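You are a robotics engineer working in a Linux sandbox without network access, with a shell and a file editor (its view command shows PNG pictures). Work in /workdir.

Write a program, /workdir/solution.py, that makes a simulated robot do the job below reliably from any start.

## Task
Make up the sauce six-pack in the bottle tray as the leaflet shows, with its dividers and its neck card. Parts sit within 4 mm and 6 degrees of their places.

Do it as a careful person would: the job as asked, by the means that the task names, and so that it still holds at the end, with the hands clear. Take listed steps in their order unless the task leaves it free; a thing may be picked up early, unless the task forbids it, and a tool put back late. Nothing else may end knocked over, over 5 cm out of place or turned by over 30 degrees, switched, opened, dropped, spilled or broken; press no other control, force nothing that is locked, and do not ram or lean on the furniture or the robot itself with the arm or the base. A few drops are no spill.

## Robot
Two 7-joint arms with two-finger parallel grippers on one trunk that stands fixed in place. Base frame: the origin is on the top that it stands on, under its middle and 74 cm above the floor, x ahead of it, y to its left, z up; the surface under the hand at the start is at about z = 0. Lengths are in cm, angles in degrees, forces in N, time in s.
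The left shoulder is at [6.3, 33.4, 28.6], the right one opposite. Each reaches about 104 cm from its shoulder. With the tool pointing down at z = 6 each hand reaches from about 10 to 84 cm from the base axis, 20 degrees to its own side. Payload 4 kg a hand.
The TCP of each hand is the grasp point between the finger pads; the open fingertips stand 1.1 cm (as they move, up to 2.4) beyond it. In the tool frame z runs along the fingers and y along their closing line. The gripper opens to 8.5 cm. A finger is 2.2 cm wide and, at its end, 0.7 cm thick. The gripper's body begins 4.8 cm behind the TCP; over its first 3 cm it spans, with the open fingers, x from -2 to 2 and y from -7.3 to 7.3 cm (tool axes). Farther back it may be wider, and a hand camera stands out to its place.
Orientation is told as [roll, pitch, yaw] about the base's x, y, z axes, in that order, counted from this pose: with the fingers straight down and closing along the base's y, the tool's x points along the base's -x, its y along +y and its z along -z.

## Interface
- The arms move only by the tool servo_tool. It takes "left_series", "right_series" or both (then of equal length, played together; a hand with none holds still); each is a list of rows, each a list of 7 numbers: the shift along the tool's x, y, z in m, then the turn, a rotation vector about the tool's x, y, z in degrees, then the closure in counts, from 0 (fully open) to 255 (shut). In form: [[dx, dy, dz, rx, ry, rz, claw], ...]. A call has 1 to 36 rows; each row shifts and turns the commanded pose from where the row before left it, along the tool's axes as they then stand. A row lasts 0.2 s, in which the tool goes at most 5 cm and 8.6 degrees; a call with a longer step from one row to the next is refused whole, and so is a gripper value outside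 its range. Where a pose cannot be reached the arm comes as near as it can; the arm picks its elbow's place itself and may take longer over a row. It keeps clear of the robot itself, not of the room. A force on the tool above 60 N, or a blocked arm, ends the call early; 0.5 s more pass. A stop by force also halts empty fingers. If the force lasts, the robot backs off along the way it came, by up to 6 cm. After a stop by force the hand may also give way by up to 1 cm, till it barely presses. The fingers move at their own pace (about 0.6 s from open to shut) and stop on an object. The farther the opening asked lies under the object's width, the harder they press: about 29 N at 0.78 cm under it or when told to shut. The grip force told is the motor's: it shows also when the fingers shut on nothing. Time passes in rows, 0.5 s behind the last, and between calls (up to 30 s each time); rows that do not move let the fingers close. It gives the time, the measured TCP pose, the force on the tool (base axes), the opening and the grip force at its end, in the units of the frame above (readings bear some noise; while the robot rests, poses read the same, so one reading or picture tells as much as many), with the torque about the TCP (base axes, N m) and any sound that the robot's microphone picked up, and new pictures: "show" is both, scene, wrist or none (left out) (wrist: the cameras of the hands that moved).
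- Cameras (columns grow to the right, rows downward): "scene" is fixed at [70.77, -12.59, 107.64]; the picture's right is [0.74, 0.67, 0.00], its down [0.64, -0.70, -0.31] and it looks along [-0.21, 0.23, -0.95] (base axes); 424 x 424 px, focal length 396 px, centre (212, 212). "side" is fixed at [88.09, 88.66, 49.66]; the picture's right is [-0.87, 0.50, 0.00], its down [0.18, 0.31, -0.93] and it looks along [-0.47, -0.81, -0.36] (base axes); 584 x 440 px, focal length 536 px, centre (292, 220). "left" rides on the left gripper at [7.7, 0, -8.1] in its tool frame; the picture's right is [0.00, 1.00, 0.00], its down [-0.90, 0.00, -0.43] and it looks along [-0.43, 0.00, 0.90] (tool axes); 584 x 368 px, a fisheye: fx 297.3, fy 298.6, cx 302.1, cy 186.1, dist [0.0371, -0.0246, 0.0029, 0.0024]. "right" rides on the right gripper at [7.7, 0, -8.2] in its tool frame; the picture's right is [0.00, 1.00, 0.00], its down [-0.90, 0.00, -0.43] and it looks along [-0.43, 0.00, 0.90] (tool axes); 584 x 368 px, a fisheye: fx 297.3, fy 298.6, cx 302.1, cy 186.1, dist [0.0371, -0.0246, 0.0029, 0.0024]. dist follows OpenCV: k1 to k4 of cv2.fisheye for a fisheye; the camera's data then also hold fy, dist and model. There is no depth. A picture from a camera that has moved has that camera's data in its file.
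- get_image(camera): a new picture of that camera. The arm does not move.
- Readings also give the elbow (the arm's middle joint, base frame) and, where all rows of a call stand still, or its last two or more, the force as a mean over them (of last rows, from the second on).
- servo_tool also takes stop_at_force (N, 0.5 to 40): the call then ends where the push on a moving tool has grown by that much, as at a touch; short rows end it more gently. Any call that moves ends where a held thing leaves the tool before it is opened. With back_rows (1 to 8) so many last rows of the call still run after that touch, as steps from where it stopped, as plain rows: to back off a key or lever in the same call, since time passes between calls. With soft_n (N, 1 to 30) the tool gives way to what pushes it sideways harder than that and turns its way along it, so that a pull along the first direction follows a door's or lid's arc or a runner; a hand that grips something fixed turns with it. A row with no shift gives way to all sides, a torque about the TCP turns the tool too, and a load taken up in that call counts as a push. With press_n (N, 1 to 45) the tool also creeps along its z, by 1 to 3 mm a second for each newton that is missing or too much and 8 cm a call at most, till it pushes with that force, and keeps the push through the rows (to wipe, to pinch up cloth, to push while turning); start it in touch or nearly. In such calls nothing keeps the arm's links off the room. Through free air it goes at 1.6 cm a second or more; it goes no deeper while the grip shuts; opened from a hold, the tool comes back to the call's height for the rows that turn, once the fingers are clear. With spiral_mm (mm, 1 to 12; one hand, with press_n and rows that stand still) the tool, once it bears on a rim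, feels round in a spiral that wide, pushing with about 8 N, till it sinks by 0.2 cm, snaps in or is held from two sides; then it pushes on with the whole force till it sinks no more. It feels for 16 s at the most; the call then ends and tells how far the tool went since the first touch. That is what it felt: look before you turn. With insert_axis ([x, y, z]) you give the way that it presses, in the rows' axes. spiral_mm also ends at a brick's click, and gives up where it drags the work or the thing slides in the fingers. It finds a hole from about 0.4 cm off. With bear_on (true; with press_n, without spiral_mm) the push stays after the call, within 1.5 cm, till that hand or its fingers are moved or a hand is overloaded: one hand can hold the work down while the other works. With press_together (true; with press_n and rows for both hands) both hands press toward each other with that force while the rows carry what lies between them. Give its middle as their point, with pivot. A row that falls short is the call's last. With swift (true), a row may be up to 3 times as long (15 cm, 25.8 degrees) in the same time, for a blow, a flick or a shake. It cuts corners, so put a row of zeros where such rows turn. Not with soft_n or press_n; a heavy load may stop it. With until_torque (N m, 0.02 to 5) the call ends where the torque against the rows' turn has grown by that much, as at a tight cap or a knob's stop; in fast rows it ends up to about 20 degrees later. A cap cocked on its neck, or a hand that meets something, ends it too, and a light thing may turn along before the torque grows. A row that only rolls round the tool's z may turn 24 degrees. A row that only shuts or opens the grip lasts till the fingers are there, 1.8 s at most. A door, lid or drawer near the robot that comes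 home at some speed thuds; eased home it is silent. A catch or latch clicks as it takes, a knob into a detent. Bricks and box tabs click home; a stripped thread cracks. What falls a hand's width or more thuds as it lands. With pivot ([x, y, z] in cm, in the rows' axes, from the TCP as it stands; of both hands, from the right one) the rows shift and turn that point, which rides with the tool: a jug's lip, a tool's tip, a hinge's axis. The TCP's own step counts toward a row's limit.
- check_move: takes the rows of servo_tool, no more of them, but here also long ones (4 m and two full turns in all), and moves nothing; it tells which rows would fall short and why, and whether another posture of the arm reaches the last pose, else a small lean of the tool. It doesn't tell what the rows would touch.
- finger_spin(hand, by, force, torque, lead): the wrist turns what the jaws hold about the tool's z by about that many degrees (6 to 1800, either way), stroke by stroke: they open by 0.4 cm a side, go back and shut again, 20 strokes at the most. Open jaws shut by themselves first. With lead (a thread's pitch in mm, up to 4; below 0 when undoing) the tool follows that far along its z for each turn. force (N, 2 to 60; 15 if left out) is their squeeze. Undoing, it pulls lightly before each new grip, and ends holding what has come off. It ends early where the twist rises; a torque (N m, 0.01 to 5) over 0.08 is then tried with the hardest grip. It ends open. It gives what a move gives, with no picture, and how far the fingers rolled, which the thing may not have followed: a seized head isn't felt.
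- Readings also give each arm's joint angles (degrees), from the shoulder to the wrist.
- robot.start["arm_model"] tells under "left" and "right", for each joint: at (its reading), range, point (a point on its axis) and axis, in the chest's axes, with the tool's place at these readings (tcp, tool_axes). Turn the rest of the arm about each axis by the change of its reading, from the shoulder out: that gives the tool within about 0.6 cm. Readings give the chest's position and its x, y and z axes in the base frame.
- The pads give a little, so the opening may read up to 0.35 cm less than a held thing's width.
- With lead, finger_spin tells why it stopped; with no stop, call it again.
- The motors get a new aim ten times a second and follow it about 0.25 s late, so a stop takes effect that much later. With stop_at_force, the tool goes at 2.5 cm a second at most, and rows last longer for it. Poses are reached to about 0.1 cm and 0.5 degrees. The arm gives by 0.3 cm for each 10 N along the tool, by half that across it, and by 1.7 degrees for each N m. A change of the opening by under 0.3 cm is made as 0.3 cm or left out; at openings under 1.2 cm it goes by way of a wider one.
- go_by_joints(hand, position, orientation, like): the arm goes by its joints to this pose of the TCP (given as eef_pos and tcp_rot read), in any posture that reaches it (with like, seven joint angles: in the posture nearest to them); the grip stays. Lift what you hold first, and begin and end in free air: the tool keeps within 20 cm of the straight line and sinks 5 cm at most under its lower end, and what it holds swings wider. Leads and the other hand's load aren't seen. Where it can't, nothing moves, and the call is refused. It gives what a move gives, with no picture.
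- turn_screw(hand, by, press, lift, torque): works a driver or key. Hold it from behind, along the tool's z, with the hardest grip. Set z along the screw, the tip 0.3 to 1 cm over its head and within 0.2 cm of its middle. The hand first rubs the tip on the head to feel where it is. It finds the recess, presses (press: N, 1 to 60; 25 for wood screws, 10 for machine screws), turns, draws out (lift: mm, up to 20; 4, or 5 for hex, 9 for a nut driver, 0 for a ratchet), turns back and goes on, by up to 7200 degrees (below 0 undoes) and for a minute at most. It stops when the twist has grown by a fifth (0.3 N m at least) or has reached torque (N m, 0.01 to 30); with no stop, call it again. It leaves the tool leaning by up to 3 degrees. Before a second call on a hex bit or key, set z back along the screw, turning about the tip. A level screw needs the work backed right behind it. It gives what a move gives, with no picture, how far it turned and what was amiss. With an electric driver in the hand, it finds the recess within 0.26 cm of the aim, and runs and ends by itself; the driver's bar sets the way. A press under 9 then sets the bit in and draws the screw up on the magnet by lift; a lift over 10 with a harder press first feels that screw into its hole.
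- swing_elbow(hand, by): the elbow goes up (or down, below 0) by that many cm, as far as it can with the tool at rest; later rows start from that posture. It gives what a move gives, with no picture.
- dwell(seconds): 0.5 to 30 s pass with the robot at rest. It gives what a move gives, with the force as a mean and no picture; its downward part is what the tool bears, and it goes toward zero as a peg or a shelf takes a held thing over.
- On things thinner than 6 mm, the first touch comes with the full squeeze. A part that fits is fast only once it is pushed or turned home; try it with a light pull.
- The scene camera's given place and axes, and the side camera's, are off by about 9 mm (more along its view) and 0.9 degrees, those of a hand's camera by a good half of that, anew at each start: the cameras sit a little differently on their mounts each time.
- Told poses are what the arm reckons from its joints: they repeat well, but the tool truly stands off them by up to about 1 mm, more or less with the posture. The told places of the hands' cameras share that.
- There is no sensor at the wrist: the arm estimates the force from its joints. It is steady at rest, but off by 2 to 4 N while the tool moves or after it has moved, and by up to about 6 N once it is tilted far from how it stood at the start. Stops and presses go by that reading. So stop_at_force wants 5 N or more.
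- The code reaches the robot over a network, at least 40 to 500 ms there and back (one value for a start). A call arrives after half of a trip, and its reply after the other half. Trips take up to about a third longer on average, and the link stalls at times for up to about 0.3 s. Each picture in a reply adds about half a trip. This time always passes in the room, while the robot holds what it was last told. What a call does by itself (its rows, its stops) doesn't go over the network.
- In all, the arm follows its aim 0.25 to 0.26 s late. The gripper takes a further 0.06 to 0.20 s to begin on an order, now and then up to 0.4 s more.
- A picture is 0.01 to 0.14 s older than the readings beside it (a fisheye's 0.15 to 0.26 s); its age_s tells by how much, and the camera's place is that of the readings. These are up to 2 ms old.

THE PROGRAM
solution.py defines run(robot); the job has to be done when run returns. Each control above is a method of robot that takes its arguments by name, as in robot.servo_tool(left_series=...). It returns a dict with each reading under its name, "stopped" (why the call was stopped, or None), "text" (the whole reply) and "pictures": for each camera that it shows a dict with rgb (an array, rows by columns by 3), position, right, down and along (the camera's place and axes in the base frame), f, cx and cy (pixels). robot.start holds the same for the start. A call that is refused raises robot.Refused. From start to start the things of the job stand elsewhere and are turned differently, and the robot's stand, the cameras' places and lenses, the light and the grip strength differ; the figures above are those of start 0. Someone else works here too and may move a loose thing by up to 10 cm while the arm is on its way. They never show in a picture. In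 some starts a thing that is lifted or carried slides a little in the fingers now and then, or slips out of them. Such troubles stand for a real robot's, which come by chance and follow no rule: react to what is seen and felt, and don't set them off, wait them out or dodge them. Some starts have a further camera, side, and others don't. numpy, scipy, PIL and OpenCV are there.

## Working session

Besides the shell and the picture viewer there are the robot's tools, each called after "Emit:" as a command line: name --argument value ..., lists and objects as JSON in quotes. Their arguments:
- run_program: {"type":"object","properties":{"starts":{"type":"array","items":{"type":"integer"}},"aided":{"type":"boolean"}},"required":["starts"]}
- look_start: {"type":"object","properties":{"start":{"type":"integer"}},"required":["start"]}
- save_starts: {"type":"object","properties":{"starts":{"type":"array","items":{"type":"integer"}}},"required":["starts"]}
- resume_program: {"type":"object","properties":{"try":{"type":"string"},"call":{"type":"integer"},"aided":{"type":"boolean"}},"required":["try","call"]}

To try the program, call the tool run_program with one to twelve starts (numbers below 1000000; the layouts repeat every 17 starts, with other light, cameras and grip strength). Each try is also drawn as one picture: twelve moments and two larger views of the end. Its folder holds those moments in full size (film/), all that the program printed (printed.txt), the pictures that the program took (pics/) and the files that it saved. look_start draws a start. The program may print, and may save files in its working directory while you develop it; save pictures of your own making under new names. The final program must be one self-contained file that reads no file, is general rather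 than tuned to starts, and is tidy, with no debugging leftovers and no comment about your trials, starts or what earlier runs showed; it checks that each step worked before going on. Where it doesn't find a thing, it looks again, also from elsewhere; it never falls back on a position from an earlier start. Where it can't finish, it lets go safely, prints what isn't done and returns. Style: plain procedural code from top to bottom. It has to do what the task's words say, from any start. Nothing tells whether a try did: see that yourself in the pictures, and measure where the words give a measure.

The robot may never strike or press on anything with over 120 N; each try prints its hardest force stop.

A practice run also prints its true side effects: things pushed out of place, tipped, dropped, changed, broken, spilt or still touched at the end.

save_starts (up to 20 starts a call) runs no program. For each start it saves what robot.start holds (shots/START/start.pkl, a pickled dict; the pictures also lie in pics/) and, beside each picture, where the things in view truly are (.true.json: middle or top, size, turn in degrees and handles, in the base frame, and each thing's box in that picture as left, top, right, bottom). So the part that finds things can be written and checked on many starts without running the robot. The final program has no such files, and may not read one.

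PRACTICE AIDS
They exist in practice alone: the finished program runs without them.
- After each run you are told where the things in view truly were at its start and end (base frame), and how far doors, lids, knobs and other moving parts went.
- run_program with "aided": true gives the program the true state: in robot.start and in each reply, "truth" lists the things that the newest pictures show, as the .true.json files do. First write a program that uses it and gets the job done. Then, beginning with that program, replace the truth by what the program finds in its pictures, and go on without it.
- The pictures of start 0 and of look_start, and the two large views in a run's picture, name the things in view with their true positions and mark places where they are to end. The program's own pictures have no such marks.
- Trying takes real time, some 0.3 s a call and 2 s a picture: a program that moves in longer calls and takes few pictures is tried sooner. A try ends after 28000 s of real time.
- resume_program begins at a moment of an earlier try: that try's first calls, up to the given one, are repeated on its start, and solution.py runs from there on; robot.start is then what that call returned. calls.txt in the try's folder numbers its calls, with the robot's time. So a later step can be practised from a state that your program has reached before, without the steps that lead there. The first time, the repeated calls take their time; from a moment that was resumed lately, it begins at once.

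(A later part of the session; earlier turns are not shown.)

```bash
cd /workdir && cat src/30_vision.py
```

```text
# ---------------------------------------------------------------- pictures

DARK, TABLE, BROWN, PALE, GREEN, RED, YELLOW = range(7)
OWN_COLOURS = {"tray": (BROWN, RED), "rack": (BROWN,), "long": (PALE,), "short": (PALE,), "card": (PALE,),
               "leaflet": (PALE,), "green": (GREEN,), "red": (RED,), "yellow": (YELLOW,)}
OTHER_COLOURS = {"tray": (), "rack": (), "long": (BROWN,), "short": (BROWN,), "card": (BROWN,), "leaflet": (),
                 "green": (PALE,), "red": (PALE,), "yellow": (PALE, BROWN)}


def colour_labels(rgb):
    hue, saturation, value = cv2.split(cv2.cvtColor(cv2.GaussianBlur(rgb, (0, 0), 0.6), cv2.COLOR_RGB2HSV))
    hue = (hue + 60) % 360 - 60
    table = (hue > 175) & (hue < 260) & (saturation > 0.3) & (value > 0.1)
    return np.select(
        [table, (value < 0.08) | ((value < 0.26) & (saturation < 0.5)), saturation < 0.35,
         (hue < 17) | (hue > 260), hue > 68, (hue > 33) & (saturation > 0.76 - 0.012 * (hue - 35)), saturation > 0.46],
        [TABLE, DARK, PALE, RED, GREEN, YELLOW, BROWN], PALE).astype(np.uint8)


def make_view(picture, mount, robot):
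    """A picture with its colour labels. mount corrects its camera's told pose; robot are balls round the arms."""
    told = np.eye(4)
    told[:3, :3] = Rotation.from_matrix(np.array([picture[k] for k in ("right", "down", "along")]).T).as_matrix()
    told[:3, 3] = picture["position"]
    rgb = np.asarray(picture["rgb"], np.uint8)
    labels = colour_labels(rgb / np.float32(255))
    optics = {"focal": (picture["f"], picture.get("fy", picture["f"])), "centre": (picture["cx"], picture["cy"]),
              "fisheye": tuple(picture["dist"]) if picture.get("model") == "fisheye" else None}
    return {"told": told, "mount": mount, "robot": robot, "rgb": rgb, "labels": labels, "layers": {},
            "plain": labels == TABLE, "depth": np.broadcast_to(np.inf, labels.shape),
            "rays": rays_of(labels.shape, **optics), **optics}


def lens(fisheye, angle):
    """How far from the picture's centre, in focal lengths, a ray at an angle to its axis shows."""
    return np.tan(angle) if fisheye is None else angle * np.polyval([*fisheye[::-1], 1], angle ** 2)


@functools.lru_cache(4)
def rays_of(shape, focal, centre, fisheye):
    """The direction of each pixel, row by row, in the camera's frame."""
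    flat = (np.indices(shape)[::-1].reshape(2, -1).T - centre) / focal
    out = norm(flat)[:, None] + 1e-9
    angles = np.linspace(0, 1.5, 300)
    angle = np.interp(out, lens(fisheye, angles), angles)
    return np.c_[flat / out * np.sin(angle), np.cos(angle)].astype(np.float32)


def camera_pose(view):
    return view["told"] @ nudge(view["mount"])


def pixels(view, local):
    """Where points in the camera's frame show in its picture."""
    flat, depth = local[..., :2], local[..., 2:]
    out = norm(flat)[..., None] + 1e-9
    return view["centre"] + view["focal"] * flat / out * lens(view["fisheye"], np.minimum(np.arctan2(out, depth), 1.5))


def project(view, points):
    return pixels(view, carry(inv(camera_pose(view)), points))


def sample(image, spots):
    """The values of an image at spots, and zero outside it."""
    height, width = image.shape
    u, v = np.moveaxis(np.rint(np.clip(spots, -1, 1e4)).astype(int), -1, 0)
    inside = (u >= 0) & (u < width) & (v >= 0) & (v < height)
    return np.where(inside, image[v * inside, u * inside], image.dtype.type(0))


def grown(mask, size):
    return cv2.dilate(mask.astype(np.uint8), np.ones((size, size), np.uint8)) > 0


# ---------------------------------------------------------------- what the known things explain

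def cast_rays(rays, eye, kind):
    """The rays from an eye, given in a thing's frame, that meet the thing, and how far they go."""
    origin, depth = eye[:3, 3], np.full(len(rays), np.inf, np.float32)
    for corners, faces in faces_of(kind):
        toward = ((corners.mean(0) - origin) @ eye[:3, :3]).astype(np.float32)
        near = np.flatnonzero(toward @ toward - (rays @ toward) ** 2 < norm(corners - corners.mean(0)).max() ** 2)
        for batch in np.array_split(near, len(near) // 10000 + 1):
            slope = rays[batch] @ (faces[:, :3] @ eye[:3, :3]).T + 1e-9
            reach = -(faces[:, :3] @ origin + faces[:, 3]) / slope
            enter, leave = np.where(slope < 0, reach, 0).max(1), np.where(slope > 0, reach, np.inf).min(1)
            if kind in HOLES:
                hits = origin + enter[:, None] * (rays[batch] @ eye[:3, :3].T)
                leave[norm(hits[:, None] - HOLE_CENTRES).min(1) < 1.55] = 0
            depth[batch] = np.minimum(depth[batch], np.where(enter < leave, enter, np.inf))
    met = np.flatnonzero(depth < np.inf)
    return met.astype(np.int32), depth[met].astype(np.float16)


def depth_of(view, thing):
    """The distance from the camera to a thing at each pixel, infinite beside it."""
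    eye = (inv(thing["pose"]) @ camera_pose(view)).astype(np.float32)
    key = thing["kind"], eye.tobytes()
    if key not in view["layers"]:
        view["layers"][key] = cast_rays(view["rays"], eye, thing["kind"])
    depth = np.full(view["labels"].shape, np.inf, np.float32)
    np.put(depth, *view["layers"][key])
    return depth


def in_scene(view, things, table_edge):
    """A view that knows the depth of some things, and which of its pixels are plainly theirs or the table's.

    Its clues are the labels of the explained and of the unexplained pixels, without fringes, robot and floor.
    """
    labels = view["labels"]
    table = labels == TABLE
    depth, shown = np.full(labels.shape, np.inf, np.float32), np.zeros_like(labels)
    for thing in things:
        layer = depth_of(view, thing)
        shown[layer < depth] = sum(1 << c for c in (OWN_COLOURS[thing["kind"]][0], *OTHER_COLOURS[thing["kind"]]))
        depth = np.minimum(depth, layer)
    telling = cv2.fillPoly(np.zeros_like(labels), [project(view, table_edge).astype(np.int32)], 1)
    for *centre, radius in view["robot"]:
        ring = centre + 0.8 * radius * np.array(list(itertools.product((-1, 0, 1), repeat=3)))
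        if carry(inv(camera_pose(view)), ring)[:, 2].min() > 0:
            cv2.fillConvexPoly(telling, cv2.convexHull(project(view, ring).astype(np.int32)), 0)
    plain = table.copy()
    for label in range(BROWN, YELLOW + 1):
        plain |= (labels == label) & grown(shown >> label & 1, 5)
    mute = (labels == DARK) | ((labels == PALE) & (telling == 0))
    plain &= ~mute
    strange = grown(~grown(plain | mute, 3), 3)
    clues = labels * (plain & ~grown(strange | mute, 4)), labels * strange
    return {**view, "depth": np.where(table, np.inf, depth), "plain": plain, "clues": clues}


def evidence(views, thing):
    """The areas of a thing, in square cm over all views, that show its colours and that show what is behind it."""
    kind = thing["kind"]
    harmless = (DARK, *OWN_COLOURS[kind], *(OTHER_COLOURS[kind] if kind in COLOURS else ()))
    support = against = 0.0
    for view in views:
        plain, strange = view["clues"]
        depth = depth_of(view, thing)
        front = depth < view["depth"]
        size = np.where(front, depth, 0) / view["focal"][0]
        inner = cv2.distanceTransform(front.astype(np.uint8), cv2.DIST_L2, 3) * size > 0.35
        support += np.sum(size[np.isin(strange, OWN_COLOURS[kind])] ** 2)
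        against += np.sum(size[inner & ~np.isin(plain, harmless)] ** 2)
    return float(support), float(against)


# ---------------------------------------------------------------- outlines

def outline(view, kind, T):
    """Points along a thing's silhouette and a step outward from each, both in the thing's frame."""
    eye = carry(inv(T), camera_pose(view)[:3, 3])
    pieces, holes = SHAPES[kind], HOLES.get(kind, [])
    sight = np.concatenate(pieces) - eye
    sight = (sight / norm(sight)[:, None]).mean(0)
    axes = np.linalg.svd(sight[None])[2][1:]

    def flatten(points):
        return (points - eye) @ axes.T / np.maximum((points - eye) @ sight, 1e-3)[:, None]

    hulls = [p[cv2.convexHull(1e3 * flatten(p).astype(np.float32), returnPoints=False)[:, 0]] for p in pieces + holes]
    sides = [np.roll(flatten(hull), -1, 0) - flatten(hull) for hull in hulls]
    normals = [side[:, ::-1] * (1, -1) / (norm(side)[:, None] + 1e-12) for side in sides]
    spacing = 1.5 if kind in DIVIDER_HALF else 3.0
    points, outward = [], []
    for i, hull in enumerate(hulls):
        along = np.roll(hull, -1, 0) - hull
        ends = np.r_[0, np.cumsum(norm(np.cross(along, hull - eye)) / norm(hull - eye) ** 2 * view["focal"][0])]
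        marks = np.arange(spacing / 2, ends[-1], spacing)
        edge = np.searchsorted(ends, marks) - 1
        p = hull[edge] + along[edge] * ((marks - ends[edge]) / np.diff(ends)[edge])[:, None]
        across = np.cross(along[edge], p - eye)
        across *= (np.sign(np.sum(across * (normals[i][edge] @ axes), 1)) / (norm(across) + 1e-12))[:, None]
        free = np.ones(len(p), bool)
        for k in range(i >= len(pieces), len(pieces)):
            if k != i:
                free &= ((flatten(p)[:, None] - flatten(hulls[k])) * normals[k]).sum(2).max(1) > 0.004
        points.append(p[free])
        outward.append(across[free] * (1 if i < len(pieces) else -1))
    return np.concatenate(points), np.concatenate(outward)


EDGE_BLOOM = 0.2


def find_edges(view, kind, spots, normals, reach):
    """How far along its normal each spot is from the nearest edge of such a thing, in pixels.

    It is infinite where the background shows that the edge is missing, and NaN where the picture doesn't tell.
    """
    steps = np.arange(-reach - 4, reach + 3)
    lines = spots[:, None] + normals[:, None] * steps[:, None]
    labels = sample(view["labels"], lines)
    own = np.isin(labels, OWN_COLOURS[kind])
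    beyond = sample(view["plain"], lines) & ~own
    missing = beyond[:, reach + 2].copy()
    if kind in COLOURS:
        own |= (labels == PALE) & np.roll(labels == TABLE, -3, 1)
        beyond |= (labels == PALE) & ~own
    if kind in DIVIDER_HALF:
        own |= (labels == BROWN) & ~beyond
    own, beyond = (sliding_window_view(a, 7, 1) for a in (own, beyond))
    edge = (own[..., :4].sum(2) > (kind == "card") * 3) & np.all(beyond[..., 3:] == (False, False, True, True), 2)
    offsets = steps[4:-2][np.argmin(np.where(edge, np.abs(steps[4:-2]), 1e3), 1)] + 0.0
    for _ in range(2):
        grid = spots[:, None] + normals[:, None] * (offsets[:, None] + np.linspace(-2, 2, 9))[..., None]
        profile = cv2.remap(view["rgb"], grid.astype(np.float32), None, cv2.INTER_LINEAR) / 255
        inner, outer = profile[:, 0], profile[:, -1]
        other = outer - inner * (np.sum(outer * inner, 1) / (np.sum(inner * inner, 1) + 1e-6))[:, None]
        share = np.sum(profile * other[:, None], 2) / (np.sum(other * other, 1) + 1e-6)[:, None]
        offsets = offsets + 2.25 - 0.5 * np.clip(share, 0, 1).sum(1)
    return np.where(edge.any(1), offsets - EDGE_BLOOM, np.where(missing, np.inf, np.nan))


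def sightings(view, thing, reach):
    """Compare a thing's silhouette with a picture.

    Returns the misses in pixels, and how they change with a nudge of the thing and of the camera.
    """
    points, outward = outline(view, thing["kind"], thing["pose"])
    into = inv(camera_pose(view)) @ thing["pose"]
    local, outward_local = carry(into, points), outward @ into[:3, :3].T
    spots = pixels(view, local)
    seen = (local[:, 2] > 1) & (norm(local) < sample(view["depth"], spots) + 0.5)
    if thing["kind"] in COLOURS:
        seen &= points[:, 2] > BOTTLE_SHOULDER  # The glass below mirrors what is around it.
    if not seen.any():
        return np.zeros(0), np.zeros((0, 6)), np.zeros((0, 6))
    points, local, spots, outward_local = points[seen], local[seen], spots[seen], outward_local[seen]
    tangent = pixels(view, local + 1e-3 * np.cross(outward_local, local) / norm(local)[:, None]) - spots
    normals = tangent[:, ::-1] * (1, -1) / (norm(tangent)[:, None] + 1e-12)
    gain = np.sum((pixels(view, local + 1e-3 * outward_local) - spots) * normals, 1) / 1e-3
    misses = find_edges(view, thing["kind"], spots, normals * np.sign(gain)[:, None], reach)
    pull = outward_local * np.abs(gain)[:, None]
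    own_pull = pull @ into[:3, :3]
    return (misses, np.c_[own_pull, np.radians(np.cross(points, own_pull))],
            -np.c_[pull, np.radians(np.cross(local, pull))])


def doubt(*spreads, about=np.eye(4)):
    """The ways in which a pose may be off: shifts and turns of the frame about, as nudges of the thing."""
    return np.array([twist(about @ nudge(1e-3 * row) @ inv(about)) * 1e3 for row in np.diag(spreads)]).T


# How far a camera may be off: on its mount, then still with the arm's posture or, if fixed, away from the tray.
MOUNT_DOUBT = np.array([0.5, 0.5, 1.0, 0.6, 0.6, 0.6])
POSTURE_DOUBT = np.array([0.04, 0.04, 0.04, 0.05, 0.05, 0.05])
FIXED_DOUBT = MOUNT_DOUBT / 2


def fit(views, things, doubts, reaches=(8, 4, 2), mounts=()):
    """Nudge things, and the given camera mounts, until the silhouettes lie on the pictures' edges."""
    state = np.concatenate([np.zeros(6 * len(things)), *[m / MOUNT_DOUBT for m in mounts], np.zeros(6 * len(views))])
    blocks = np.arange(len(state)).reshape(-1, 6)
    poses = [thing["pose"] for thing in things]
    for reach in reaches:
        rows, misses = [], []
        for (v, view), (t, thing) in itertools.product(enumerate(views), enumerate(things)):
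            miss, by_thing, by_camera = sightings(view, thing, reach)
            row = np.zeros((len(miss), len(state)))
            row[:, blocks[t]] = by_thing @ doubts[t]
            row[:, blocks[v - len(views)]] = by_camera * (POSTURE_DOUBT if mounts or view["fisheye"] else FIXED_DOUBT)
            for m, mount in enumerate(mounts):
                if mount is view["mount"]:
                    row[:, blocks[len(things) + m]] = by_camera * MOUNT_DOUBT
            rows.append(row[np.isfinite(miss)])
            misses.append(miss[np.isfinite(miss)])
        rows, misses = np.concatenate(rows), np.concatenate(misses)
        state[6 * (len(things) + len(mounts)):] = 0
        left = misses
        for scale in np.array([2, 1, 0.6, 0.4, 0.4]) * reach:
            weighted = rows.T / (1 + (left / scale) ** 2) ** 2 / (0.5 + 0.2 * reach) ** 2
            step = np.linalg.solve(weighted @ rows + np.eye(len(state)), weighted @ misses - state)
            left = misses - rows @ step
        state += step
        for t, thing in enumerate(things):
            thing["pose"] = poses[t] @ nudge(doubts[t] @ state[blocks[t]])
        for m, mount in enumerate(mounts):
            mount[:] = state[blocks[len(things) + m]] * MOUNT_DOUBT


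def agreement(views, thing):
    """How many points of a thing's outline lie on edges, and their share of those that can be judged."""
    misses = np.concatenate([sightings(view, thing, 8)[0] for view in views])
    count = np.sum(np.abs(misses) < 1.8)
    return count, count / (np.sum(~np.isnan(misses)) + 3)


# ---------------------------------------------------------------- searching

CELL = 0.7
ROOM = ((-25, -75, 0), (100, 90, 28))


@functools.lru_cache(None)
def probes(kind):
    """Points in a thing and points in the air beside its edges, from its middle."""
    corners = np.concatenate(SHAPES[kind])
    points = np.random.default_rng(0).uniform(corners.min(0) - 3, corners.max(0) + 3, (30000, 3))
    faces = [np.unique(ConvexHull(piece).equations.round(4), axis=0) for piece in SHAPES[kind]]
    outside = np.array([np.sort(points @ f[:, :3].T + f[:, 3], 1)[:, -2:] for f in faces])
    gap = outside[..., 1].min(0)
    body = gap < 0
    halo = points[(gap > 1.4) & np.any((outside[..., 1] < 2.4) & (outside[..., 0] > -0.4), 0)][:80]
    if kind in HOLES:
        body &= norm(points[:, None] - HOLE_CENTRES).min(1) > 1.8
        halo = np.r_[halo, np.repeat(HOLE_CENTRES, 8, 0)]
    return points[body][:80] - middle_of(kind), halo - middle_of(kind)


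def tally(views, low, high):
    """For the cells of a box: in how many pictures each colour shows there, explained and unexplained."""
    marks = [np.arange(a, b, CELL, dtype=np.float32) for a, b in zip(low, high)]
    cells = np.stack(np.meshgrid(*marks, indexing="ij", copy=False), -1)
    counts = np.zeros((2, YELLOW + 1, *cells.shape[:3]), np.uint8)
    for view, row in itertools.product(views, range(len(cells))):
        local = carry(inv(camera_pose(view)), cells[row])
        spots = pixels(view, local)
        in_sight = norm(local) < sample(view["depth"], spots) + CELL
        for count, labels in zip(counts, view["clues"]):
            labels = sample(labels, spots) * in_sight
            for label in range(TABLE, YELLOW + 1):
                count[label, row] += labels == label
    return {"cells": cells, "plain": counts[0], "strange": counts[1]}


def hopes(space, kind):
    """For each cell: how much it looks filled by a thing of a kind, and how much it looks empty."""
    own = OWN_COLOURS[kind]
    through = space["plain"].sum(0, np.float32) - sum(space["plain"][label] for label in own)
    seen = through + sum(space["strange"]) + 0.5
    filled = (sum(space["strange"][label] for label in own) - 2 * through) / seen
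    return filled, np.minimum((2.5 * through + 0.25) / seen, 1)


def mean_over(space, values, middles, attitudes, points):
    """The mean of the cells' values under the points of a thing, for rows of its middles and attitudes."""
    spots = middles[:, None] + points @ np.swapaxes(attitudes, -1, -2) - space["cells"][0, 0, 0]
    i, j, k = np.moveaxis(np.clip(np.rint(spots / CELL).astype(int), 0, np.array(values.shape) - 1), -1, 0)
    above = spots[..., 2] > -0.7
    return np.sum(values[i, j, k] * above, 1) / np.maximum(above.sum(1), 1)


def distinct(kind, found, count):
    """The best of some (score, middle, attitude), no two at one spot, as scores and poses."""
    best = []
    for score, middle, attitude in sorted(found, key=lambda entry: -entry[0]):
        if len(best) < count and all(norm(middle - carry(pose, middle_of(kind))) > 4 for _, pose in best):
            pose = frame(*(middle - attitude @ middle_of(kind)))
            pose[:3, :3] = attitude
            best.append((float(score), pose))
    return best


def search(space, kind, rests, count, allowed=True):
    """Where a thing best explains the colours seen, in one of some resting poses shifted over the table."""
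    filled, empty = hopes(space, kind)
    body, halo = probes(kind)
    found = []
    for rest in rests:
        attitude, height = rest[:3, :3], carry(rest, middle_of(kind))[2]
        pivot = attitude @ body[np.argmin(norm(body))]
        layer = int((height + pivot[2]) / CELL + 0.5)
        middles = space["cells"][:, :, layer][(filled[:, :, layer] > 0.1) & allowed] - pivot
        middles[:, 2] = height
        middles = middles[np.argsort(-mean_over(space, filled, middles, attitude, body[:12]))[:1500]]
        scores = mean_over(space, filled, middles, attitude, body) * mean_over(space, empty, middles, attitude, halo)
        found += [(scores[i], middles[i], attitude) for i in np.argsort(-scores)[:200 * (count - 1) + 1]]
    return distinct(kind, found, count)


def search_freely(space, kind, seed):
    """The same for any pose: a swarm of guesses closes in on the best one."""
    filled, empty = hopes(space, kind)
    body, halo = probes(kind)
    random = np.random.default_rng(seed)
    likely = space["cells"][uniform_filter(filled, 3) > 0.3]
    if not len(likely):
        return []
    middles, attitudes = random.choice(likely, 8000), Rotation.random(8000, seed).as_matrix()
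    for spread in np.geomspace(1.5, 0.12, 14):
        sunk = np.minimum((middles[:, 2:] + attitudes[:, 2] @ body.T).min(1), 0)
        scores = sunk + mean_over(space, filled, middles, attitudes, body)
        scores = np.maximum(scores, 0) * mean_over(space, empty, middles, attitudes, halo)
        best = np.argsort(-scores)[:60]
        found = [(scores[best[0]], middles[best[0]], attitudes[best[0]])]
        steps = random.normal(0, spread, (1200, 6)) * (np.arange(1200) % 20 > 0)[:, None]
        middles = np.repeat(middles[best], 20, 0) + steps[:, :3]
        attitudes = Rotation.from_rotvec(0.2 * steps[:, 3:]).as_matrix() @ np.repeat(attitudes[best], 20, 0)
    return distinct(kind, found, 1)


def table_edge_in(views):
    """Points round the table, a little inside its edge."""
    spots = np.stack(np.meshgrid(*[np.arange(a, b, CELL) for a, b in zip(ROOM[0], (*ROOM[1][:2], CELL))]), -1)[:, :, 0]
    labels = np.array([sample(view["labels"], project(view, spots)) for view in views])
    bare = grown(~grown((labels == TABLE).sum(0) <= 0.4 * (labels != DARK).sum(0), 9), 9)
    if not bare.any():
        raise Trouble("the table is not to be seen")
    patches = cv2.connectedComponents(bare.astype(np.uint8))[1][bare]
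    sizes = np.bincount(patches)
    middle, sides, angle = cv2.minAreaRect(spots[bare][sizes[patches] > 0.1 * sizes.max(), :2].astype(np.float32))
    corners = cv2.boxPoints((middle, (sides[0] - 4, sides[1] - 4), angle))
    edge = np.concatenate([np.linspace(a, b, int(norm(b - a) / 3) + 1, endpoint=False)
                           for a, b in zip(corners, np.roll(corners, -1, 0))])
    return np.c_[edge, np.zeros(len(edge))]


def inside_edge(table_edge, points):
    """How far points are inside the table's edge."""
    faces = ConvexHull(table_edge[:, :2]).equations
    return -(points[..., :2] @ faces[:, :2].T + faces[:, 2]).max(-1)
```

```bash
cd /workdir && cat dev/ed.py && cat dev/lib.py && cat tmp/q5.py && cat tmp/e.py tmp/n.py && cat dev/sim.py
```

```text
def edit(p,*pairs):
    p='/workdir/'+p;s=open(p).read()
    for a,b in pairs:
        assert s.count(a)==1,(p,s.count(a),a)
        s=s.replace(a,b)
    open(p,'w').write(s)
def between(p,a,b,new):
    p='/workdir/'+p;s=open(p).read();i=s.index(a);j=s.index(b,i)
    open(p,'w').write(s[:i]+new+s[j:])
import sys,pickle,glob,time
sys.path.insert(0,'/workdir/dev')
from mont import mont
from PIL import Image
for f in sorted(glob.glob('/workdir/src/*.py')): exec(compile(open(f).read(),f,'exec'))
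exec(open('/workdir/dev/truthjob.py').read())
def show(ims,cols,scale=1.0,name='tmp/m.png'): Image.fromarray(mont(ims,cols,scale)).save(name)
def draw(view,things,reach=4,S=2):
    im=cv2.resize(view['rgb'],None,fx=S,fy=S,interpolation=cv2.INTER_CUBIC)
    for t in things:
        m,_,_=sightings(view,t,reach);P=seen_points(view,t)
        for uv,e in zip(project(view,carry(t['pose'],P)),m):
            c=(255,0,255) if np.isnan(e) else (0,255,0) if abs(e)<1 else (255,128,0)
            cv2.circle(im,tuple(np.rint((uv+.5)*S-.5).astype(int).tolist()),1,c,-1)
    return im
_st=pickle.load(open('/workdir/shots/0/start.pkl','rb'));ARMS={h:arm_model(_st,h) for h in HANDS}
def logview(l,M):
    balls=np.concatenate([arm_balls(ARMS[h],np.radians(l['r'][h+'_joint angles']))[:(-4 if h==l['cam'] else None)] for h in HANDS])
    return make_view(l['pic'],M[l['cam']],balls)
PAL=np.array([(0,0,0),(0,0,255),(140,80,20),(255,255,255),(0,200,0),(255,0,0),(255,255,0)],np.uint8)
np.set_printoptions(precision=2,suppress=True,linewidth=180)
def calibrated(L):
    first=[l['tag'] for l in L].index('grip')
    ls=L[:first]+[l for l in L[first:] if l['tag']=='tray']
    M={c:np.zeros(6) for c in('left','right','scene')}
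    V=[logview(l,M) for l in ls]
    tray=[t for l in L for t in things_from(l['truth']) if t['kind']=='tray'][0];T0=tray['pose']
    fit(V,[tray],[ON_TABLE],(14,8,4,2,2),list(M.values()))
    return M,tray,T0
def toolof(l):
    return tool_pose({'reading':l['r']},l['cam'])
def load(run):
    return sum(stream(f'/workdir/runs/{run}/log.pkl'),[])
def stream(p):
    f=open(p,'rb')
    while True:
        try: yield pickle.load(f)
        except (EOFError,pickle.UnpicklingError): return
def V(l,mount=None): return make_view(l['pic'],l['mount'] if mount is None else mount,robot_balls({'arms':ARMS,'reading':l['r']},l['cam']))
def img(l): return np.asarray(l['pic']['rgb'])

def seen_points(view,t):
    P,_=outline(view,t['kind'],t['pose']);local=carry(inv(camera_pose(view))@t['pose'],P)
    seen=(local[:,2]>1)&(norm(local)<sample(view['depth'],pixels(view,local))+.5)
    if t['kind'] in COLOURS: seen&=P[:,2]>BOTTLE_SHOULDER
    return P[seen]
def old(things): return [{'kind':t['kind'],'pose':t['pose'],'lost':t.get('lost',t.get('state')=='lost')} for t in things]
def job_at(L,n):
    l=L[n];job=new_job(None,{**_st,**l['r']});job['things']=old(l['things']);job['held']={};job['busy']=l['cam'] if l['cam'] in HANDS else 'left'
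    job['edge']=table_edge_in([V(x) for x in L[:11]])
    for k in ('tray','rack'): job[k]=[t for t in job['things'] if t['kind']==k][0]
    return job
def err(thing,truth):
    c=centre_of(thing);ts=sorted([t for t in truth if kind_of(t['name'])==thing['kind']],key=lambda t:norm(c-t['centre']))
    return f"{thing['kind']} {c} lean {lean_of(thing['pose']):.0f}"+(f" err {c-ts[0]['centre']} tilt {ts[0]['tilt']}" if ts else '')
def state_at(run,call):
    S={k:v for d in stream(f'/workdir/runs/{run}/states.pkl') for k,v in d.items()};L=load(run)
    job=S[call][0];l=[l for l in L if l['call']<=call][-1]
    job['reading']={**_st,**l['r']};job['robot']=None;job.setdefault('drags',6)
    return job,L
exec(open('dev/sim.py').read())
job,L=state_at('028_start600',71);plan=plan_step(job,*open_steps(job)[0]);on=plan['onward']
S={k:v for d in stream('runs/028_start600/states.pkl') for k,v in d.items()};j=S[91][0];print({h:j['aim'][h][:3] for h in HANDS})
part=plan['part'];part['pose']=plan['place'];A=job['arms']
G=tool_at(plan['place'],plan['put']);Tk=tool_at(plan['place'],on['take']);print(G[:3],Tk[:3],sep='\n')
q=plan['put']['q'][None];print(np.degrees(q))
for s in np.linspace(0,7.5,5): q,ok=track(A['left'],q,(G@frame(z=-s))[None])
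r=on['take']['q'][None]
for s in np.linspace(7.5,0,5): r,_=track(A['right'],r,backed(Tk,s)[None])
job['reading']['left_joint angles']=np.degrees(q[0]);job['reading']['right_joint angles']=np.degrees(r[0]);job['reading']['left_opening']=2
room=surroundings(job,'left',2,solids_except(job));rest=rest_posture(job,'left');print(np.degrees(q),ok,np.degrees(r),gaps_of(room,np.array([q[0],rest])))
w=route(room,q[0],rest);print(w)
line=between(q[0],rest)[::4];print(gaps_of(room,line).T)
for t in job['things']:
    T,P,_=forward(A['left'],q);g=ball_room(solids_of(t),np.concatenate([placed_balls(T,room['balls']),link_balls(P)],1))
    if g<5: print(t['kind'],g)
exec(open('dev/sim.py').read())
for n in range(int(sys.argv[1]),17,2):
    job=layout(n);out=[];t0=time.process_time()
    try:
        for _ in range(20):
            if not open_steps(job): break
            out.append(apply(job,plan_step(job,*open_steps(job)[0])))
    except Trouble as e: out.append(str(e))
    print(n,len(job['things']),' '.join(out),f'{time.process_time()-t0:.0f}s',flush=True)
exec(open('dev/sim.py').read())
for family in sys.argv[1].split(','):
  good=total=0
  for seed in eval(sys.argv[2]):
    job,part=lean_case(seed,family)
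    if not job: continue
    c,l=centre_of(part),lean_of(part['pose']);out=[];t0=time.process_time();ok=False
    try:
        for _ in range(8):
            ok=not any(p is part for p in loose_parts(job))
            if ok: break
            out.append(apply(job,plan_step(job,*open_steps(job)[0])))
    except Trouble as e: out.append('-')
    good+=ok;total+=1
    print('OK ' if ok else 'BAD',family,seed,part['kind'],c.round(0),f'lean {l:.0f}',' '.join(out),f'{time.process_time()-t0:.0f}s',flush=True)
  print('==',family,good,total,flush=True)
exec(open('/workdir/dev/lib.py').read())
import json
def layout(n):
    tr={}
    for f in glob.glob(f'/workdir/shots/{n}/pics/*.true.json'):
        j=json.load(open(f))
        for t in (j['things'] if isinstance(j,dict) else j): tr[t['name'],tuple(np.round(t['centre']))]=t
    st=pickle.load(open(f'/workdir/shots/{n}/start.pkl','rb'))
    job=new_job(None,dict(st));job['things']=things_from(list(tr.values()));job['held']={};job['busy']='left';job['mounts']={};job['drags']=10
    for k in ('tray','rack'): job[k]=[t for t in job['things'] if t['kind']==k][0]
    job['edge']=EDGES[n]
    for h in HANDS: job['reading'][h+'_joint angles']=np.degrees(rest_posture(job,h))
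    return job
EDGES={n:np.array([(-5,-45,0),(70,-45,0),(70,85,0),(-5,85,0)],float) for n in range(17)}
def apply(job,plan):
    s=''
    if not plan['put']:
        plan['part']['pose']=dragged(job,plan['part'],plan['shift']*(.8 if plan['grip'].get('hovers') else 1));job['drags']-=1
        return f"{plan['hand'][0]}{'PUSH' if plan['grip'].get('hovers') else 'RUB' if plan['grip']['cost']>20 else 'DRAG'}{plan['shift'][:2].round(0)}"
    while plan:
        h=plan['hand'];job['busy']=h
        job['reading'][h+'_joint angles']=np.degrees(plan['put']['q']);job['reading'][other_hand(h)+'_joint angles']=np.degrees(rest_posture(job,other_hand(h)))
        plan['part']['pose']=plan['place']
        fin=any(sits_at(plan['part'],*st) for st in places(job))
        s+=f"{h[0]}{plan['cost']:.0f}({plan['grip']['width']},{plan['grip']['around']})"+('' if fin else '>' if plan['onward'] else '_' if lean_of(plan['place'])>45 else '^')
        plan=plan['onward']
    return s

def fall(job,part,rng,spread=9):
    """drop somewhere between its place and the tray"""
    kind=part['kind']
    for _ in range(2000):
        a,b=centre_of(part),centre_of(job['tray'])
        p=a+(b-a)*rng.choice([0,rng.uniform()])+rng.normal(0,spread,3);yaw=rng.uniform(0,360)
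        if kind=='card':
            T=frame(p[0],p[1],0,yaw)@(frame(z=0.15)@frame(0,0,0,roll=0) if rng.uniform()<0 else frame(z=4.0,roll=128.8))
        else: T=frame(p[0],p[1])@lying(kind,yaw)
        pts=carry(T,np.concatenate([outline_points(kind),np.concatenate(SHAPES[kind])]))
        sol=solids_except(job,part)+job['fixed']+[solid(job['tray']['pose'],(-8,8),(-5,5),(0,5))]
        if distance_to(sol,pts,table=False).min()>0.1 and inside_edge(job['edge'],pts).min()>1:
            part['pose']=T;return

def topview(job,part,S=8,half=25):
    c=centre_of(part);xs=np.arange(-half,half,1/S);G=np.stack(np.meshgrid(c[0]+xs,c[1]-xs),-1)
    im=np.zeros((len(xs),len(xs),3),np.uint8)
    for z,col in ((0.3,60),(1.5,100),(4,150),(8,200),(14,255)):
        P=np.dstack([G,np.full(G.shape[:2],z)]);im[distance_to(solids_except(job,part)+job['fixed'],P,table=False)<0.05]=col
    pts=carry(part['pose'],np.concatenate(SHAPES[part['kind']]))
    cv2.polylines(im,[cv2.convexHull((np.c_[pts[:,0]-c[0]+half,half-(pts[:,1]-c[1])]*S).astype(np.int32))],True,(255,0,0),2)
    return im
def case(seed,kinds):
    rng=np.random.default_rng(seed);n=seed%17;job=layout(n)
    k=rng.choice([i for i,(kind,_) in enumerate(STEPS) if kind in kinds])
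    for kind,place in places(job)[:k]:
        [p for p in loose_parts(job) if p['kind']==kind][0]['pose']=place
    kind,place=places(job)[k];part=[p for p in loose_parts(job) if p['kind']==kind][0]
    fall(job,part,rng,9 if kind in COLOURS else 5)
    return job,part


def lean_pose(job,part,rng,family):
    """a divider that leans on something"""
    rack,tray=job['rack']['pose'],job['tray']['pose'];H=DIVIDER_HEIGHT
    others=[p for p in loose_parts(job) if p['kind'] in DIVIDER_HALF and p is not part]
    own=carry(inv(rack),centre_of(part))[1]
    for _ in range(3000):
        s=rng.choice([-1,1]);x=rng.normal(0,1.2);flip=frame(yaw=rng.choice([0,180]))
        if family=='neighbour':   # foot on the rack, top on a neighbour
            ys=[carry(inv(rack),centre_of(p))[1] for p in others]
            if not ys: return False
            y=min(ys,key=lambda y:abs(y-own));s=np.sign(y-own);d=rng.uniform(1.6,5.2)
            if abs(y-own)>5: return False
            a=np.arctan2(d,4.4) if d<3.78 else np.arcsin(d/H)
            T=rack@frame(x,y-s*(d+.33),2.1,roll=-s*np.degrees(a))
        elif family=='rackside':  # foot on the table, on the rack's edge
            d=rng.uniform(1.0,5.0);a=np.arctan2(d,2.0)
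            side=rng.choice([0,0,90])
            T=rack@frame(yaw=side)@frame(x,-s*((5.6 if not side else 4)+d+.2/np.cos(a)*np.cos(a)),.15+.1,roll=-s*np.degrees(a))
        elif family=='racktop':
            T=rack@frame(x,own+rng.uniform(-3,3),2.02)@lying(part['kind'],rng.normal(0,12)+rng.choice([0,180]))
        elif family=='trayside':  # foot on the frame or table, top on the outer wall
            side=rng.choice([0,90]);w=TRAY[1] if not side else TRAY[0];d=rng.uniform(2.2,5.5)
            a=np.arcsin(d/H) if d>2.6 else np.arctan2(d,5.1)
            T=tray@frame(yaw=side)@frame(rng.normal(0,3),-s*(w+d+.2),.2,roll=-s*np.degrees(a))
        elif family=='traytop':
            T=tray@frame(rng.normal(0,3),rng.normal(0,2.5),6.12 if len(open_steps(job))<10 else 5.22)@lying(part['kind'],rng.uniform(0,360))
        elif family=='trayin':
            d=rng.uniform(1.2,4.3);a=np.arcsin(d/H) if d>2.9 else np.arctan2(d,4.9)
            if part['kind']=='long':
                if rng.random()<.5: T=tray@frame(0,rng.uniform(-3,3),5.4,roll=rng.uniform(-80,80))@frame(z=-3.1)
                else: T=tray@frame(s*1.3,rng.uniform(-2,2),3.35,yaw=rng.normal(0,5),pitch=-s*19)@frame(roll=rng.choice([-90,90]))@frame(z=-2.9)
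            elif rng.random()<.5: T=tray@frame(x,s*(TRAY[1]-.55-d),.72,roll=-s*np.degrees(a))
            else: T=tray@frame(x,s*(.4+d),.72,roll=s*np.degrees(a))
        T=T@flip
        pts=carry(T,np.array([(a,0,z) for a in np.linspace(-1,1,25)*(DIVIDER_HALF[part['kind']]-1) for z in np.linspace(0,H,15)]))
        if distance_to(solids_except(job,part)+job['fixed'],pts,table=False).min()>0.0 and inside_edge(job['edge'],pts).min()>1:
            part['pose']=T;return True
    return False
def lean_case(seed,family):
    rng=np.random.default_rng(seed);job=layout(seed%17);k=rng.integers(2 if family=='neighbour' else 3)
    for kind,place in places(job)[:k]:
        ps=[p for p in loose_parts(job) if p['kind']==kind];ps[rng.integers(len(ps))]['pose']=place
    kind,place=places(job)[k];ps=[p for p in loose_parts(job) if p['kind']==kind];part=ps[rng.integers(len(ps))]
    return (job,part) if lean_pose(job,part,rng,family) else (None,None)
```

```bash
cd /workdir && cat dev/hook.py dev/inject.py dev/inject2.py; cat dev/s.sh; cat tmp/loc.py tmp/shift.py tmp/c.py; ls runs | tail -40; df -h /workdir | tail -1
```

```text
# ================================================================ development logging
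import pickle, copy, traceback, sys as _sys
LOG=[]; _lf=open('log.pkl','wb'); _sf=open('states.pkl','wb'); _f=open('log.txt','w'); _print=print; _J={}; _TRUTH={}; _N=[0]
np.set_printoptions(precision=2,suppress=True,linewidth=200)
def log(*a): _print(f"[{_J['job']['reading']['t'] if 'job' in _J else 0:6.1f} c{_N[0]}]",*a,file=_f,flush=True)
def print(*a): _print(*a); log('PRINT',*a)
def _kind(name):
    for k in ('long','short','green','red','yellow','card','tray','leaflet'):
        if k in name: return k
_H={'card':3.2,'long':2.9,'short':2.9,'tray':2.6,'leaflet':0,'rack':0}
def _err(thing):
    c=centre_of(thing)
    ts=sorted(_TRUTH.get(thing['kind'],[]),key=lambda t:norm(np.array(t['centre'])-c))
    s=f"{thing['kind']}{' LOST' if thing['lost'] else ''} at {c.round(2)} yaw {yaw_of(thing['pose']):.1f} lean {lean_of(thing['pose']):.0f}"
    if ts:
        t=ts[0]; s+=f" err {(c-np.array(t['centre'])).round(2)} dyaw {((yaw_of(thing['pose'])-t['yaw']+90)%180-90) if thing['kind'] not in COLOURS else 0:.1f} tilt {t['tilt']}"
    return s
class _Robot:
    def __init__(s,r): s.r=r; s.start=r.start; s.Refused=r.Refused; s.note(r.start)
    def note(s,x):
        if x.get('truth'):
            for k in set(_kind(t['name']) for t in x['truth']): _TRUTH[k]=[t for t in x['truth'] if _kind(t['name'])==k]
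            _J['truth']=x['truth']
    def __getattr__(s,n):
        def call(**k):
            _N[0]+=1
            try: x=getattr(s.r,n)(**k)
            except s.r.Refused as e:
                log('REFUSED',n,e); raise
            s.note(x)
            if x.get('stopped'): log('  stopped',n,x['stopped'][:150])
            for l in x.get('text','').split('\n'):
                if l.lower().startswith('sound') : log('  ',l[:120])
            return x
        return call
def _state(job): return copy.deepcopy({k:v for k,v in job.items() if k not in('robot','tray_views','reading')})
_view_of=view_of
def view_of(job,camera,picture):
    _J['job']=job
    v=_view_of(job,camera,picture)
    LOG.append(0); pickle.dump([dict(cam=camera,pic=picture,r={k:x for k,x in job['reading'].items() if k not in('pictures','truth')},truth=_J.get('truth'),call=_N[0],
        tag='/'.join(f.name for f in traceback.extract_stack()[:-1] if f.name in _TRACED),mount=v['mount'].copy(),things=job['things'])],_lf); _lf.flush()
    v['n']=len(LOG)-1
    return v
_TRACED=set()
def _trace(name,before=None,after=None):
    if name not in globals(): return
    f=globals()[name]; _TRACED.add(name)
    def g(*a,**k):
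        if before: log(name,before(*a,**k))
        t=time.process_time()
        try: r=f(*a,**k)
        except Trouble as e:
            log(name,'TROUBLE',e); raise
        if after: log(name,'->',after(r,*a,**k),f'({time.process_time()-t:.1f}s)')
        return r
    globals()[name]=g
_STATES={}
def _keep(job):
    pickle.dump({_N[0]:(_state(job),[v['n'] for v in job.get('tray_views',[])])},_sf); _sf.flush(); return ''
def _plan(p):
    if not p: return None
    if not p['put']: return f"DRAG {p['hand']} {p['shift']} "+_err(p['part'])
    return (f"{p['hand']} cost {p['cost']:.1f} grip {p['grip']['width']},{p['grip']['around']} lean {180-lean_of(p['grip']['tool']):.0f} to {p['place'][:3,3]} lean {lean_of(p['place']):.0f} | "
        +_err(p['part'])+(' ONWARD '+_plan(p['onward']) if p['onward'] else ''))
_trace('survey',None,lambda r,job:(_err(job['tray']),job['mounts']))
_trace('find_things',None,lambda r,job,views:str(r)+''.join('\n      '+_err(t) for t in job['things']))
_trace('plan_step',lambda job,kind,*a:'======== '+kind+_keep(job),lambda p,*a:_plan(p))
_trace('approach',None,lambda r,job,plan:(bool(r),_err(plan['part'])))
_trace('set_grip',None,lambda r,job,hand,o:(hand,o,r))
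_trace('take',None,lambda r,job,plan,*a:opening_of(job,plan['hand']))
_trace('aim_at_tray',None,lambda r,job,plan:twist(inv(tool_at(plan['place'],plan['put']))@r))
_trace('lower',None,lambda r,job,plan,goal,*a:(r,twist(inv(goal)@tool_pose(job,plan['hand'])),job['reading'][plan['hand']+'_ft_force']))
_trace('sits_right',None,lambda r,job,part,hand:(bool(r),len(LOG)-1,_err(part)))
_trace('free_hands',lambda job,*a:_keep(job))
_trace('drag',None,lambda r,job,plan:_err(plan['part']))
_trace('put_aside',lambda job,*a:'')
_trace('find_again',lambda job,thing:_keep(job)+_err(thing),lambda r,job,thing:_err(thing))
_trace('locate',None,lambda r,job,thing,views,*a:(bool(r),[v['n'] for v in views]))
def _trueoff(job):
    bs=[np.array(t['centre'])*(1,1,0) for k in COLOURS for t in _TRUTH.get(k,[])]
    if len(bs)!=6: return ''
    d=np.array([min([b-p[:3,3]*(1,1,0) for b in bs],key=norm) for k,p in places(job) if k in COLOURS]);return (d-d.mean(0))[:,:2].round(2).tolist()
_trace('stray_bottle',None,lambda r,job:(r[0]['kind'],r[1][:2,3],r[2][:2],round(float(norm(r[2])),2),'true',_trueoff(job)))
_trace('pack_is_whole',None,lambda r,job:r)
_fitted=fitted
def fitted(views,kind,*a,**k):
    r=_fitted(views,kind,*a,**k)
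    if len(views)<7: log('    fitted',[v.get('n') for v in views],_err(r[0]),r[1],round(r[2],2))
    return r
_is_gone=is_gone
def is_gone(job,thing,views):
    r=_is_gone(job,thing,views)
    if r: log('  GONE',[v.get('n') for v in views],_err(thing),evidence(scenes(job,views,thing),thing))
    return r
_sits=sits_right
_evidence=evidence
def sits_right(job,part,hand):
    global evidence
    def evidence(v,t):
        r=_evidence(v,t); log('    evidence',np.round(r,1)); return r
    try: return _sits(job,part,hand)
    finally: evidence=_evidence
_run=run
def run(robot):
    try: _run(_Robot(robot))
    except Exception:
        log(traceback.format_exc()); _print(traceback.format_exc()[-600:])
    finally:
        import resource
        if 'job' in _J: _print('t',_J['job']['reading']['t'],'calls',_N[0],'cpu',round(time.process_time()),'MB',resource.getrusage(resource.RUSAGE_SELF).ru_maxrss//1024)


# ================================================================ practice only: let go on the way
_P={'long':.7,'short':.6,'card':.7,'green':.3,'red':.3,'yellow':.35}
_R={}
def _rng(job):
    if 'r' not in _R: _R['r']=np.random.default_rng(int(np.asarray(job['robot'].start['pictures']['scene']['rgb']).sum())+_N[0])
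    return _R['r']
_transfer=transfer
def transfer(job,plan):
    rng=_rng(job);part,hand=plan['part'],plan['hand']
    if job['held'] or part.get('tested') or rng.random()>_P[part['kind']]:
        part['tested']=True
        return _transfer(job,plan)
    part['tested']=True
    take(job,plan)
    share=0 if rng.random()<.25 else rng.uniform(0,1.05)
    if share:
        held=burden(plan);room=surroundings(job,hand,opening_of(job,hand),solids_except(job,part),held['load'])
        way=[joints(job,hand)]+route(room,joints(job,hand),plan['put']['q'],held['keep'])
        x=min(share,.999)*(len(way)-1);i=int(x)
        follow(job,hand,way[1:i+1]+[way[i]+(x-i)*(way[i+1]-way[i])])
    log('INJECT',part['kind'],round(share,2),tool_pose(job,hand)[:3,3])
    set_grip(job,hand,plan['grip']['width']+.8);slide_to(job,hand,raised(job['aim'][hand],4));set_grip(job,hand,0)
    raise Trouble(f'INJECT {_N[0]}')
_plan_step=plan_step
def plan_step(job,kind,place):
    for part in loose_parts(job):
        if part['kind']==kind and not stands(part) and not part.get('dragged'):
            part['dragged']=True
            p=plan_drag(job,part) if _rng(job).random()<.5 else None
            if p:
                job['drags']+=1;log('TEST',_plan(p));return p
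    return _plan_step(job,kind,place)


# ================================================================ practice only: let dividers fall on the rack
_R={}
def _rng(job):
    if 'r' not in _R: _R['r']=np.random.default_rng(int(np.asarray(job['robot'].start['pictures']['scene']['rgb']).sum())+_N[0])
    return _R['r']
_transfer=transfer
def transfer(job,plan):
    rng=_rng(job);part,hand=plan['part'],plan['hand']
    inrack=stands(part) and abs(part['pose'][2,3]-RACK_FLOOR)<.1
    if job['held'] or not inrack or part.get('tested',0)>=2: return _transfer(job,plan)
    part['tested']=part.get('tested',0)+1
    near=[p for p in loose_parts(job) if p is not part and p['kind'] in DIVIDER_HALF and norm(centre_of(p)-centre_of(part))<5]
    T=part['pose'];tool=tool_at(T,plan['take'])
    if near and (part['tested']==2 or rng.random()<.6):
        take(job,plan,1.7);s=np.sign(carry(inv(T),centre_of(near[0]))[1]);y=rng.uniform(-.6,1.2)
        new=T@frame(rng.normal(0,.4),s*y,1.65,roll=-s*11)
        slide_to(job,hand,new@inv(T)@tool,1.0,stop_at_force=8);log('INJECT lean',part['kind'],round(y,2))
        set_grip(job,hand,1.0);slide_to(job,hand,job['aim'][hand]@frame(z=-5),1.0)
    else:
        take(job,plan,rng.uniform(5,7.5));y=rng.normal(0,.4)
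        slide_to(job,hand,T@frame(0,y,0)@inv(T)@job['aim'][hand]);log('INJECT drop',part['kind'],round(y,2))
        set_grip(job,hand,1.1);slide_to(job,hand,raised(job['aim'][hand],4))
    set_grip(job,hand,0)
    raise Trouble(f'INJECT {_N[0]}')
_work_on=work_on
def work_on(job):
    if len(open_steps(job))<=7 and not job['held'] and not any(t['lost'] for t in job['things']): return True
    return _work_on(job)
#!/bin/bash
# dev/s.sh RUN_startS [width]: condensed log
grep -v '    fitted' /workdir/runs/$1/log.txt | tail -n +16 | grep -v 'set_grip\|========\|evidence\|locate ->\|free_hands\|aim_at_tray\|find_again [a-z]* LOST\|PRINT Trouble: INJ\|sits_right -> (True\|approach -> (True\| TROUBLE' | sed -e 's/; the commanded.*//' -e 's/ dyaw [-0-9.]*//g' -e 's/  */ /g' -e 's/ yaw [-0-9.]*//g' -e 's/ | .* ONWARD.*/ HANDOVER/' -e 's/ | .*//' -e 's/^\[ *[0-9.]* /[/' | cut -c1-${2:-130}
# usage: loc.py PART(0|1) OUT [filter]   replays find_again on logged views
exec(open('dev/lib.py').read())
import re
def cases(r):
    txt=open(f'runs/{r}/log.txt').read()
    ms=[(int(c),eval(m)) for c,m in re.findall(r' c(\d+)\] locate -> \(\w+, (\[.*?\])',txt)]
    return [(c,ns) for c,ns in ms if len(ns)<=8]
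def setup(L,ns,edge):
    l=L[ns[-1]];job=new_job(None,{**_st,**l['r']});job['things']=old(l['things']);job['held']={};job['edge']=edge
    for k in ('tray','rack'): job[k]=[t for t in job['things'] if t['kind']==k][0]
    return job,[V(L[n]) for n in ns],[t for n in ns for t in L[n]['truth']]
def miss(thing,truth):
    c=centre_of(thing);t=min([t for t in truth if kind_of(t['name'])==thing['kind']],key=lambda t:norm(c-t['centre']))
    return norm(c-t['centre']),t
def replay(job,views):
    thing=[t for t in job['things'] if t['lost']][0];near=centre_of(thing)*(1,1,0)
    refit_all(job,views)
    notice_moved(job, views, movables(job) + fittings(job))
    reach = 40 if thing["kind"] == "leaflet" else 28
    ok=locate(job, thing, views, near - (reach, reach, 0), near + (reach, reach, reach))
    refit_all(job,views,thing)
    return thing,ok
if __name__=='__main__':
  out=open(sys.argv[2],'w')
  for d in sorted(glob.glob('runs/01[236]_*')+glob.glob('runs/027_*')+glob.glob('runs/02[89]_*'))[int(sys.argv[1])::2]:
    r=d.split('/')[-1]
    try: cs=cases(r)
    except FileNotFoundError: continue
    if not cs or len(sys.argv)>3 and not re.search(sys.argv[3],r): continue
    try: L=load(r)
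    except Exception as e: print(r,e);continue
    if not L[-1].get('truth'): continue
    edge=table_edge_in([V(x) for x in L[:11]])
    for c,ns in cs:
        if ns[-1]>=len(L): continue
        job,views,truth=setup(L,ns,edge)
        if not any(t['lost'] for t in job['things']): continue
        t0=time.process_time();thing,ok=replay(job,views);e,t=miss(thing,truth)
        lean=lean_of(thing['pose']);oth=[f"{o['kind']}:{miss(o,truth)[0]:.1f}" for o in loose_parts(job) if o is not thing and not o['lost'] and o['kind'] in DIVIDER_HALF and any(kind_of(t['name'])==o['kind'] for t in truth) and miss(o,truth)[0]>.4]
        print(r,c,int(ok),thing['kind'],f"{e:.2f} lean {lean:.0f} tilt {t['tilt']} z {t['centre'][2]} d {centre_of(thing)-t['centre']} {time.process_time()-t0:.0f}s",*oth,file=out,flush=True)
    del L
# approach perception when the part has been moved by d
exec(open('dev/lib.py').read())
import re,copy
rng=np.random.default_rng(int(sys.argv[1]));R={}
for d in sorted(glob.glob('runs/013_*'))[int(sys.argv[1])::2]:
    L=load(d.split('/')[-1]);edge=table_edge_in([V(x) for x in L[:11]]);nb=0
    for n,l in enumerate(L):
        if not(l['tag']=='approach' and l['cam'] in HANDS and L[n+1]['tag']=='approach' and L[n+1]['cam']=='scene'): continue
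        p=toolof(l)[:3,3]-(0,0,LIFT);job={'things':old(l['things']),'edge':edge}
        for k in ('tray','rack'): job[k]=[t for t in job['things'] if t['kind']==k][0]
        def dist(t): x=carry(inv(t['pose']),p);return abs(x[1])+.2*abs(x[0])*(t['kind'] not in COLOURS)+abs(x[0])*(t['kind'] in COLOURS)
        part=min([t for t in loose_parts(job) if stands(t)],key=dist,default=None)
        if not part or dist(part)>2 or part['kind'] not in sys.argv[2]: continue
        if part['kind'] in COLOURS:
            nb+=1
            if nb>2: continue
        m=n+1
        while L[m]['cam'] not in HANDS: m+=1
        views=[V(l)];fixed=[V(x) for x in L[n+1:m]];aside=[V(L[m])] if L[m]['tag']=='approach' and L[m+1]['cam']!='scene' else []
        tr=min([t for x in L[n:m] for t in x['truth'] if kind_of(t['name'])==part['kind']],key=lambda t:norm(centre_of(part)-t['centre']))
        T0=part['pose']
        if norm(centre_of(part)-tr['centre'])>.7: continue
        for s in (0,.7,1.5,2.5,4,6):
            a=rng.choice([0,180]) if part['kind'] in DIVIDER_HALF else rng.uniform(0,360)
            part['pose']=T0@frame(*s*frame(yaw=a)[:3,0]);part['lost']=False
            if is_gone(job,part,views+fixed): res='gone'
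            else:
                ok=part['kind'] not in DIVIDER_HALF and refit(job,part,views,(14,7,3,2))
                ok=ok or refit(job,part,views+aside,(14,7,3,2))
                e=norm((centre_of(part)-tr['centre'])[:2]);res='lost' if not ok else 'ok' if e<.3 else 'WRONG'
                if res=='WRONG' or s==0 and res!='ok': print(d,n,part['kind'],s,res,round(e,2),flush=True)
            k=('bottle' if part['kind'] in COLOURS else part['kind'],s);R.setdefault(k,[]).append(res)
        part['pose']=T0
    del L
for k in sorted(R): print(k,{r:R[k].count(r) for r in set(R[k])})
exec(open('dev/lib.py').read())
for d in sorted(glob.glob('runs/00[89]_*'))[int(sys.argv[1])::2]:
    r=d.split('/')[-1];L=load(r)
    n=[i for i,l in enumerate(L) if l['things']][0]
    truth={}
    for l in L[:n]:
        for t in l['truth']: truth[t['name'],tuple(np.round(t['centre']))]=t
    for side in (1,0):
        if side and not any(l['cam']=='side' for l in L[:n]): continue
        job=new_job(None,{**_st,**L[n]['r']});job['mounts']={};job['things']=[]
        views=[make_view(l['pic'],job['mounts'].setdefault(l['cam'],np.zeros(6)),robot_balls({'arms':ARMS,'reading':l['r']},l['cam'])) for l in L[:n] if side or l['cam']!='side']
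        t0=time.time();miss=find_things(job,views);es=[]
        for t in job['things']:
            ts=[x for x in truth.values() if kind_of(x['name'])==t['kind']]
            if not ts: continue
            c=centre_of(t);x=min(ts,key=lambda x:norm(c[:2]-x['centre'][:2]))
            es.append(f"{t['kind'][:2]}{norm(c[:2]-x['centre'][:2]):.1f}"+(f"/{(yaw_of(t['pose'])-x['yaw']+90)%180-90:.0f}" if t['kind'] not in COLOURS else ''))
        print(r,len(views),miss,' '.join(es),f'{time.time()-t0:.0f}s',flush=True)
022_start411
023_start409
024_start409
025_start409
026_start500
026_start501
026_start502
026_start503
026_start504
026_start505
026_start506
026_start507
026_start508
026_start509
026_start510
026_start511
027_start600
027_start601
027_start602
027_start603
027_start604
027_start605
027_start606
027_start607
027_start608
027_start609
027_start610
027_start611
028_start600
028_start601
028_start602
028_start603
028_start604
028_start605
028_start606
028_start607
028_start609
028_start610
028_start611
028_start612
/dev/vda        252G   13G   69G  16% /
```

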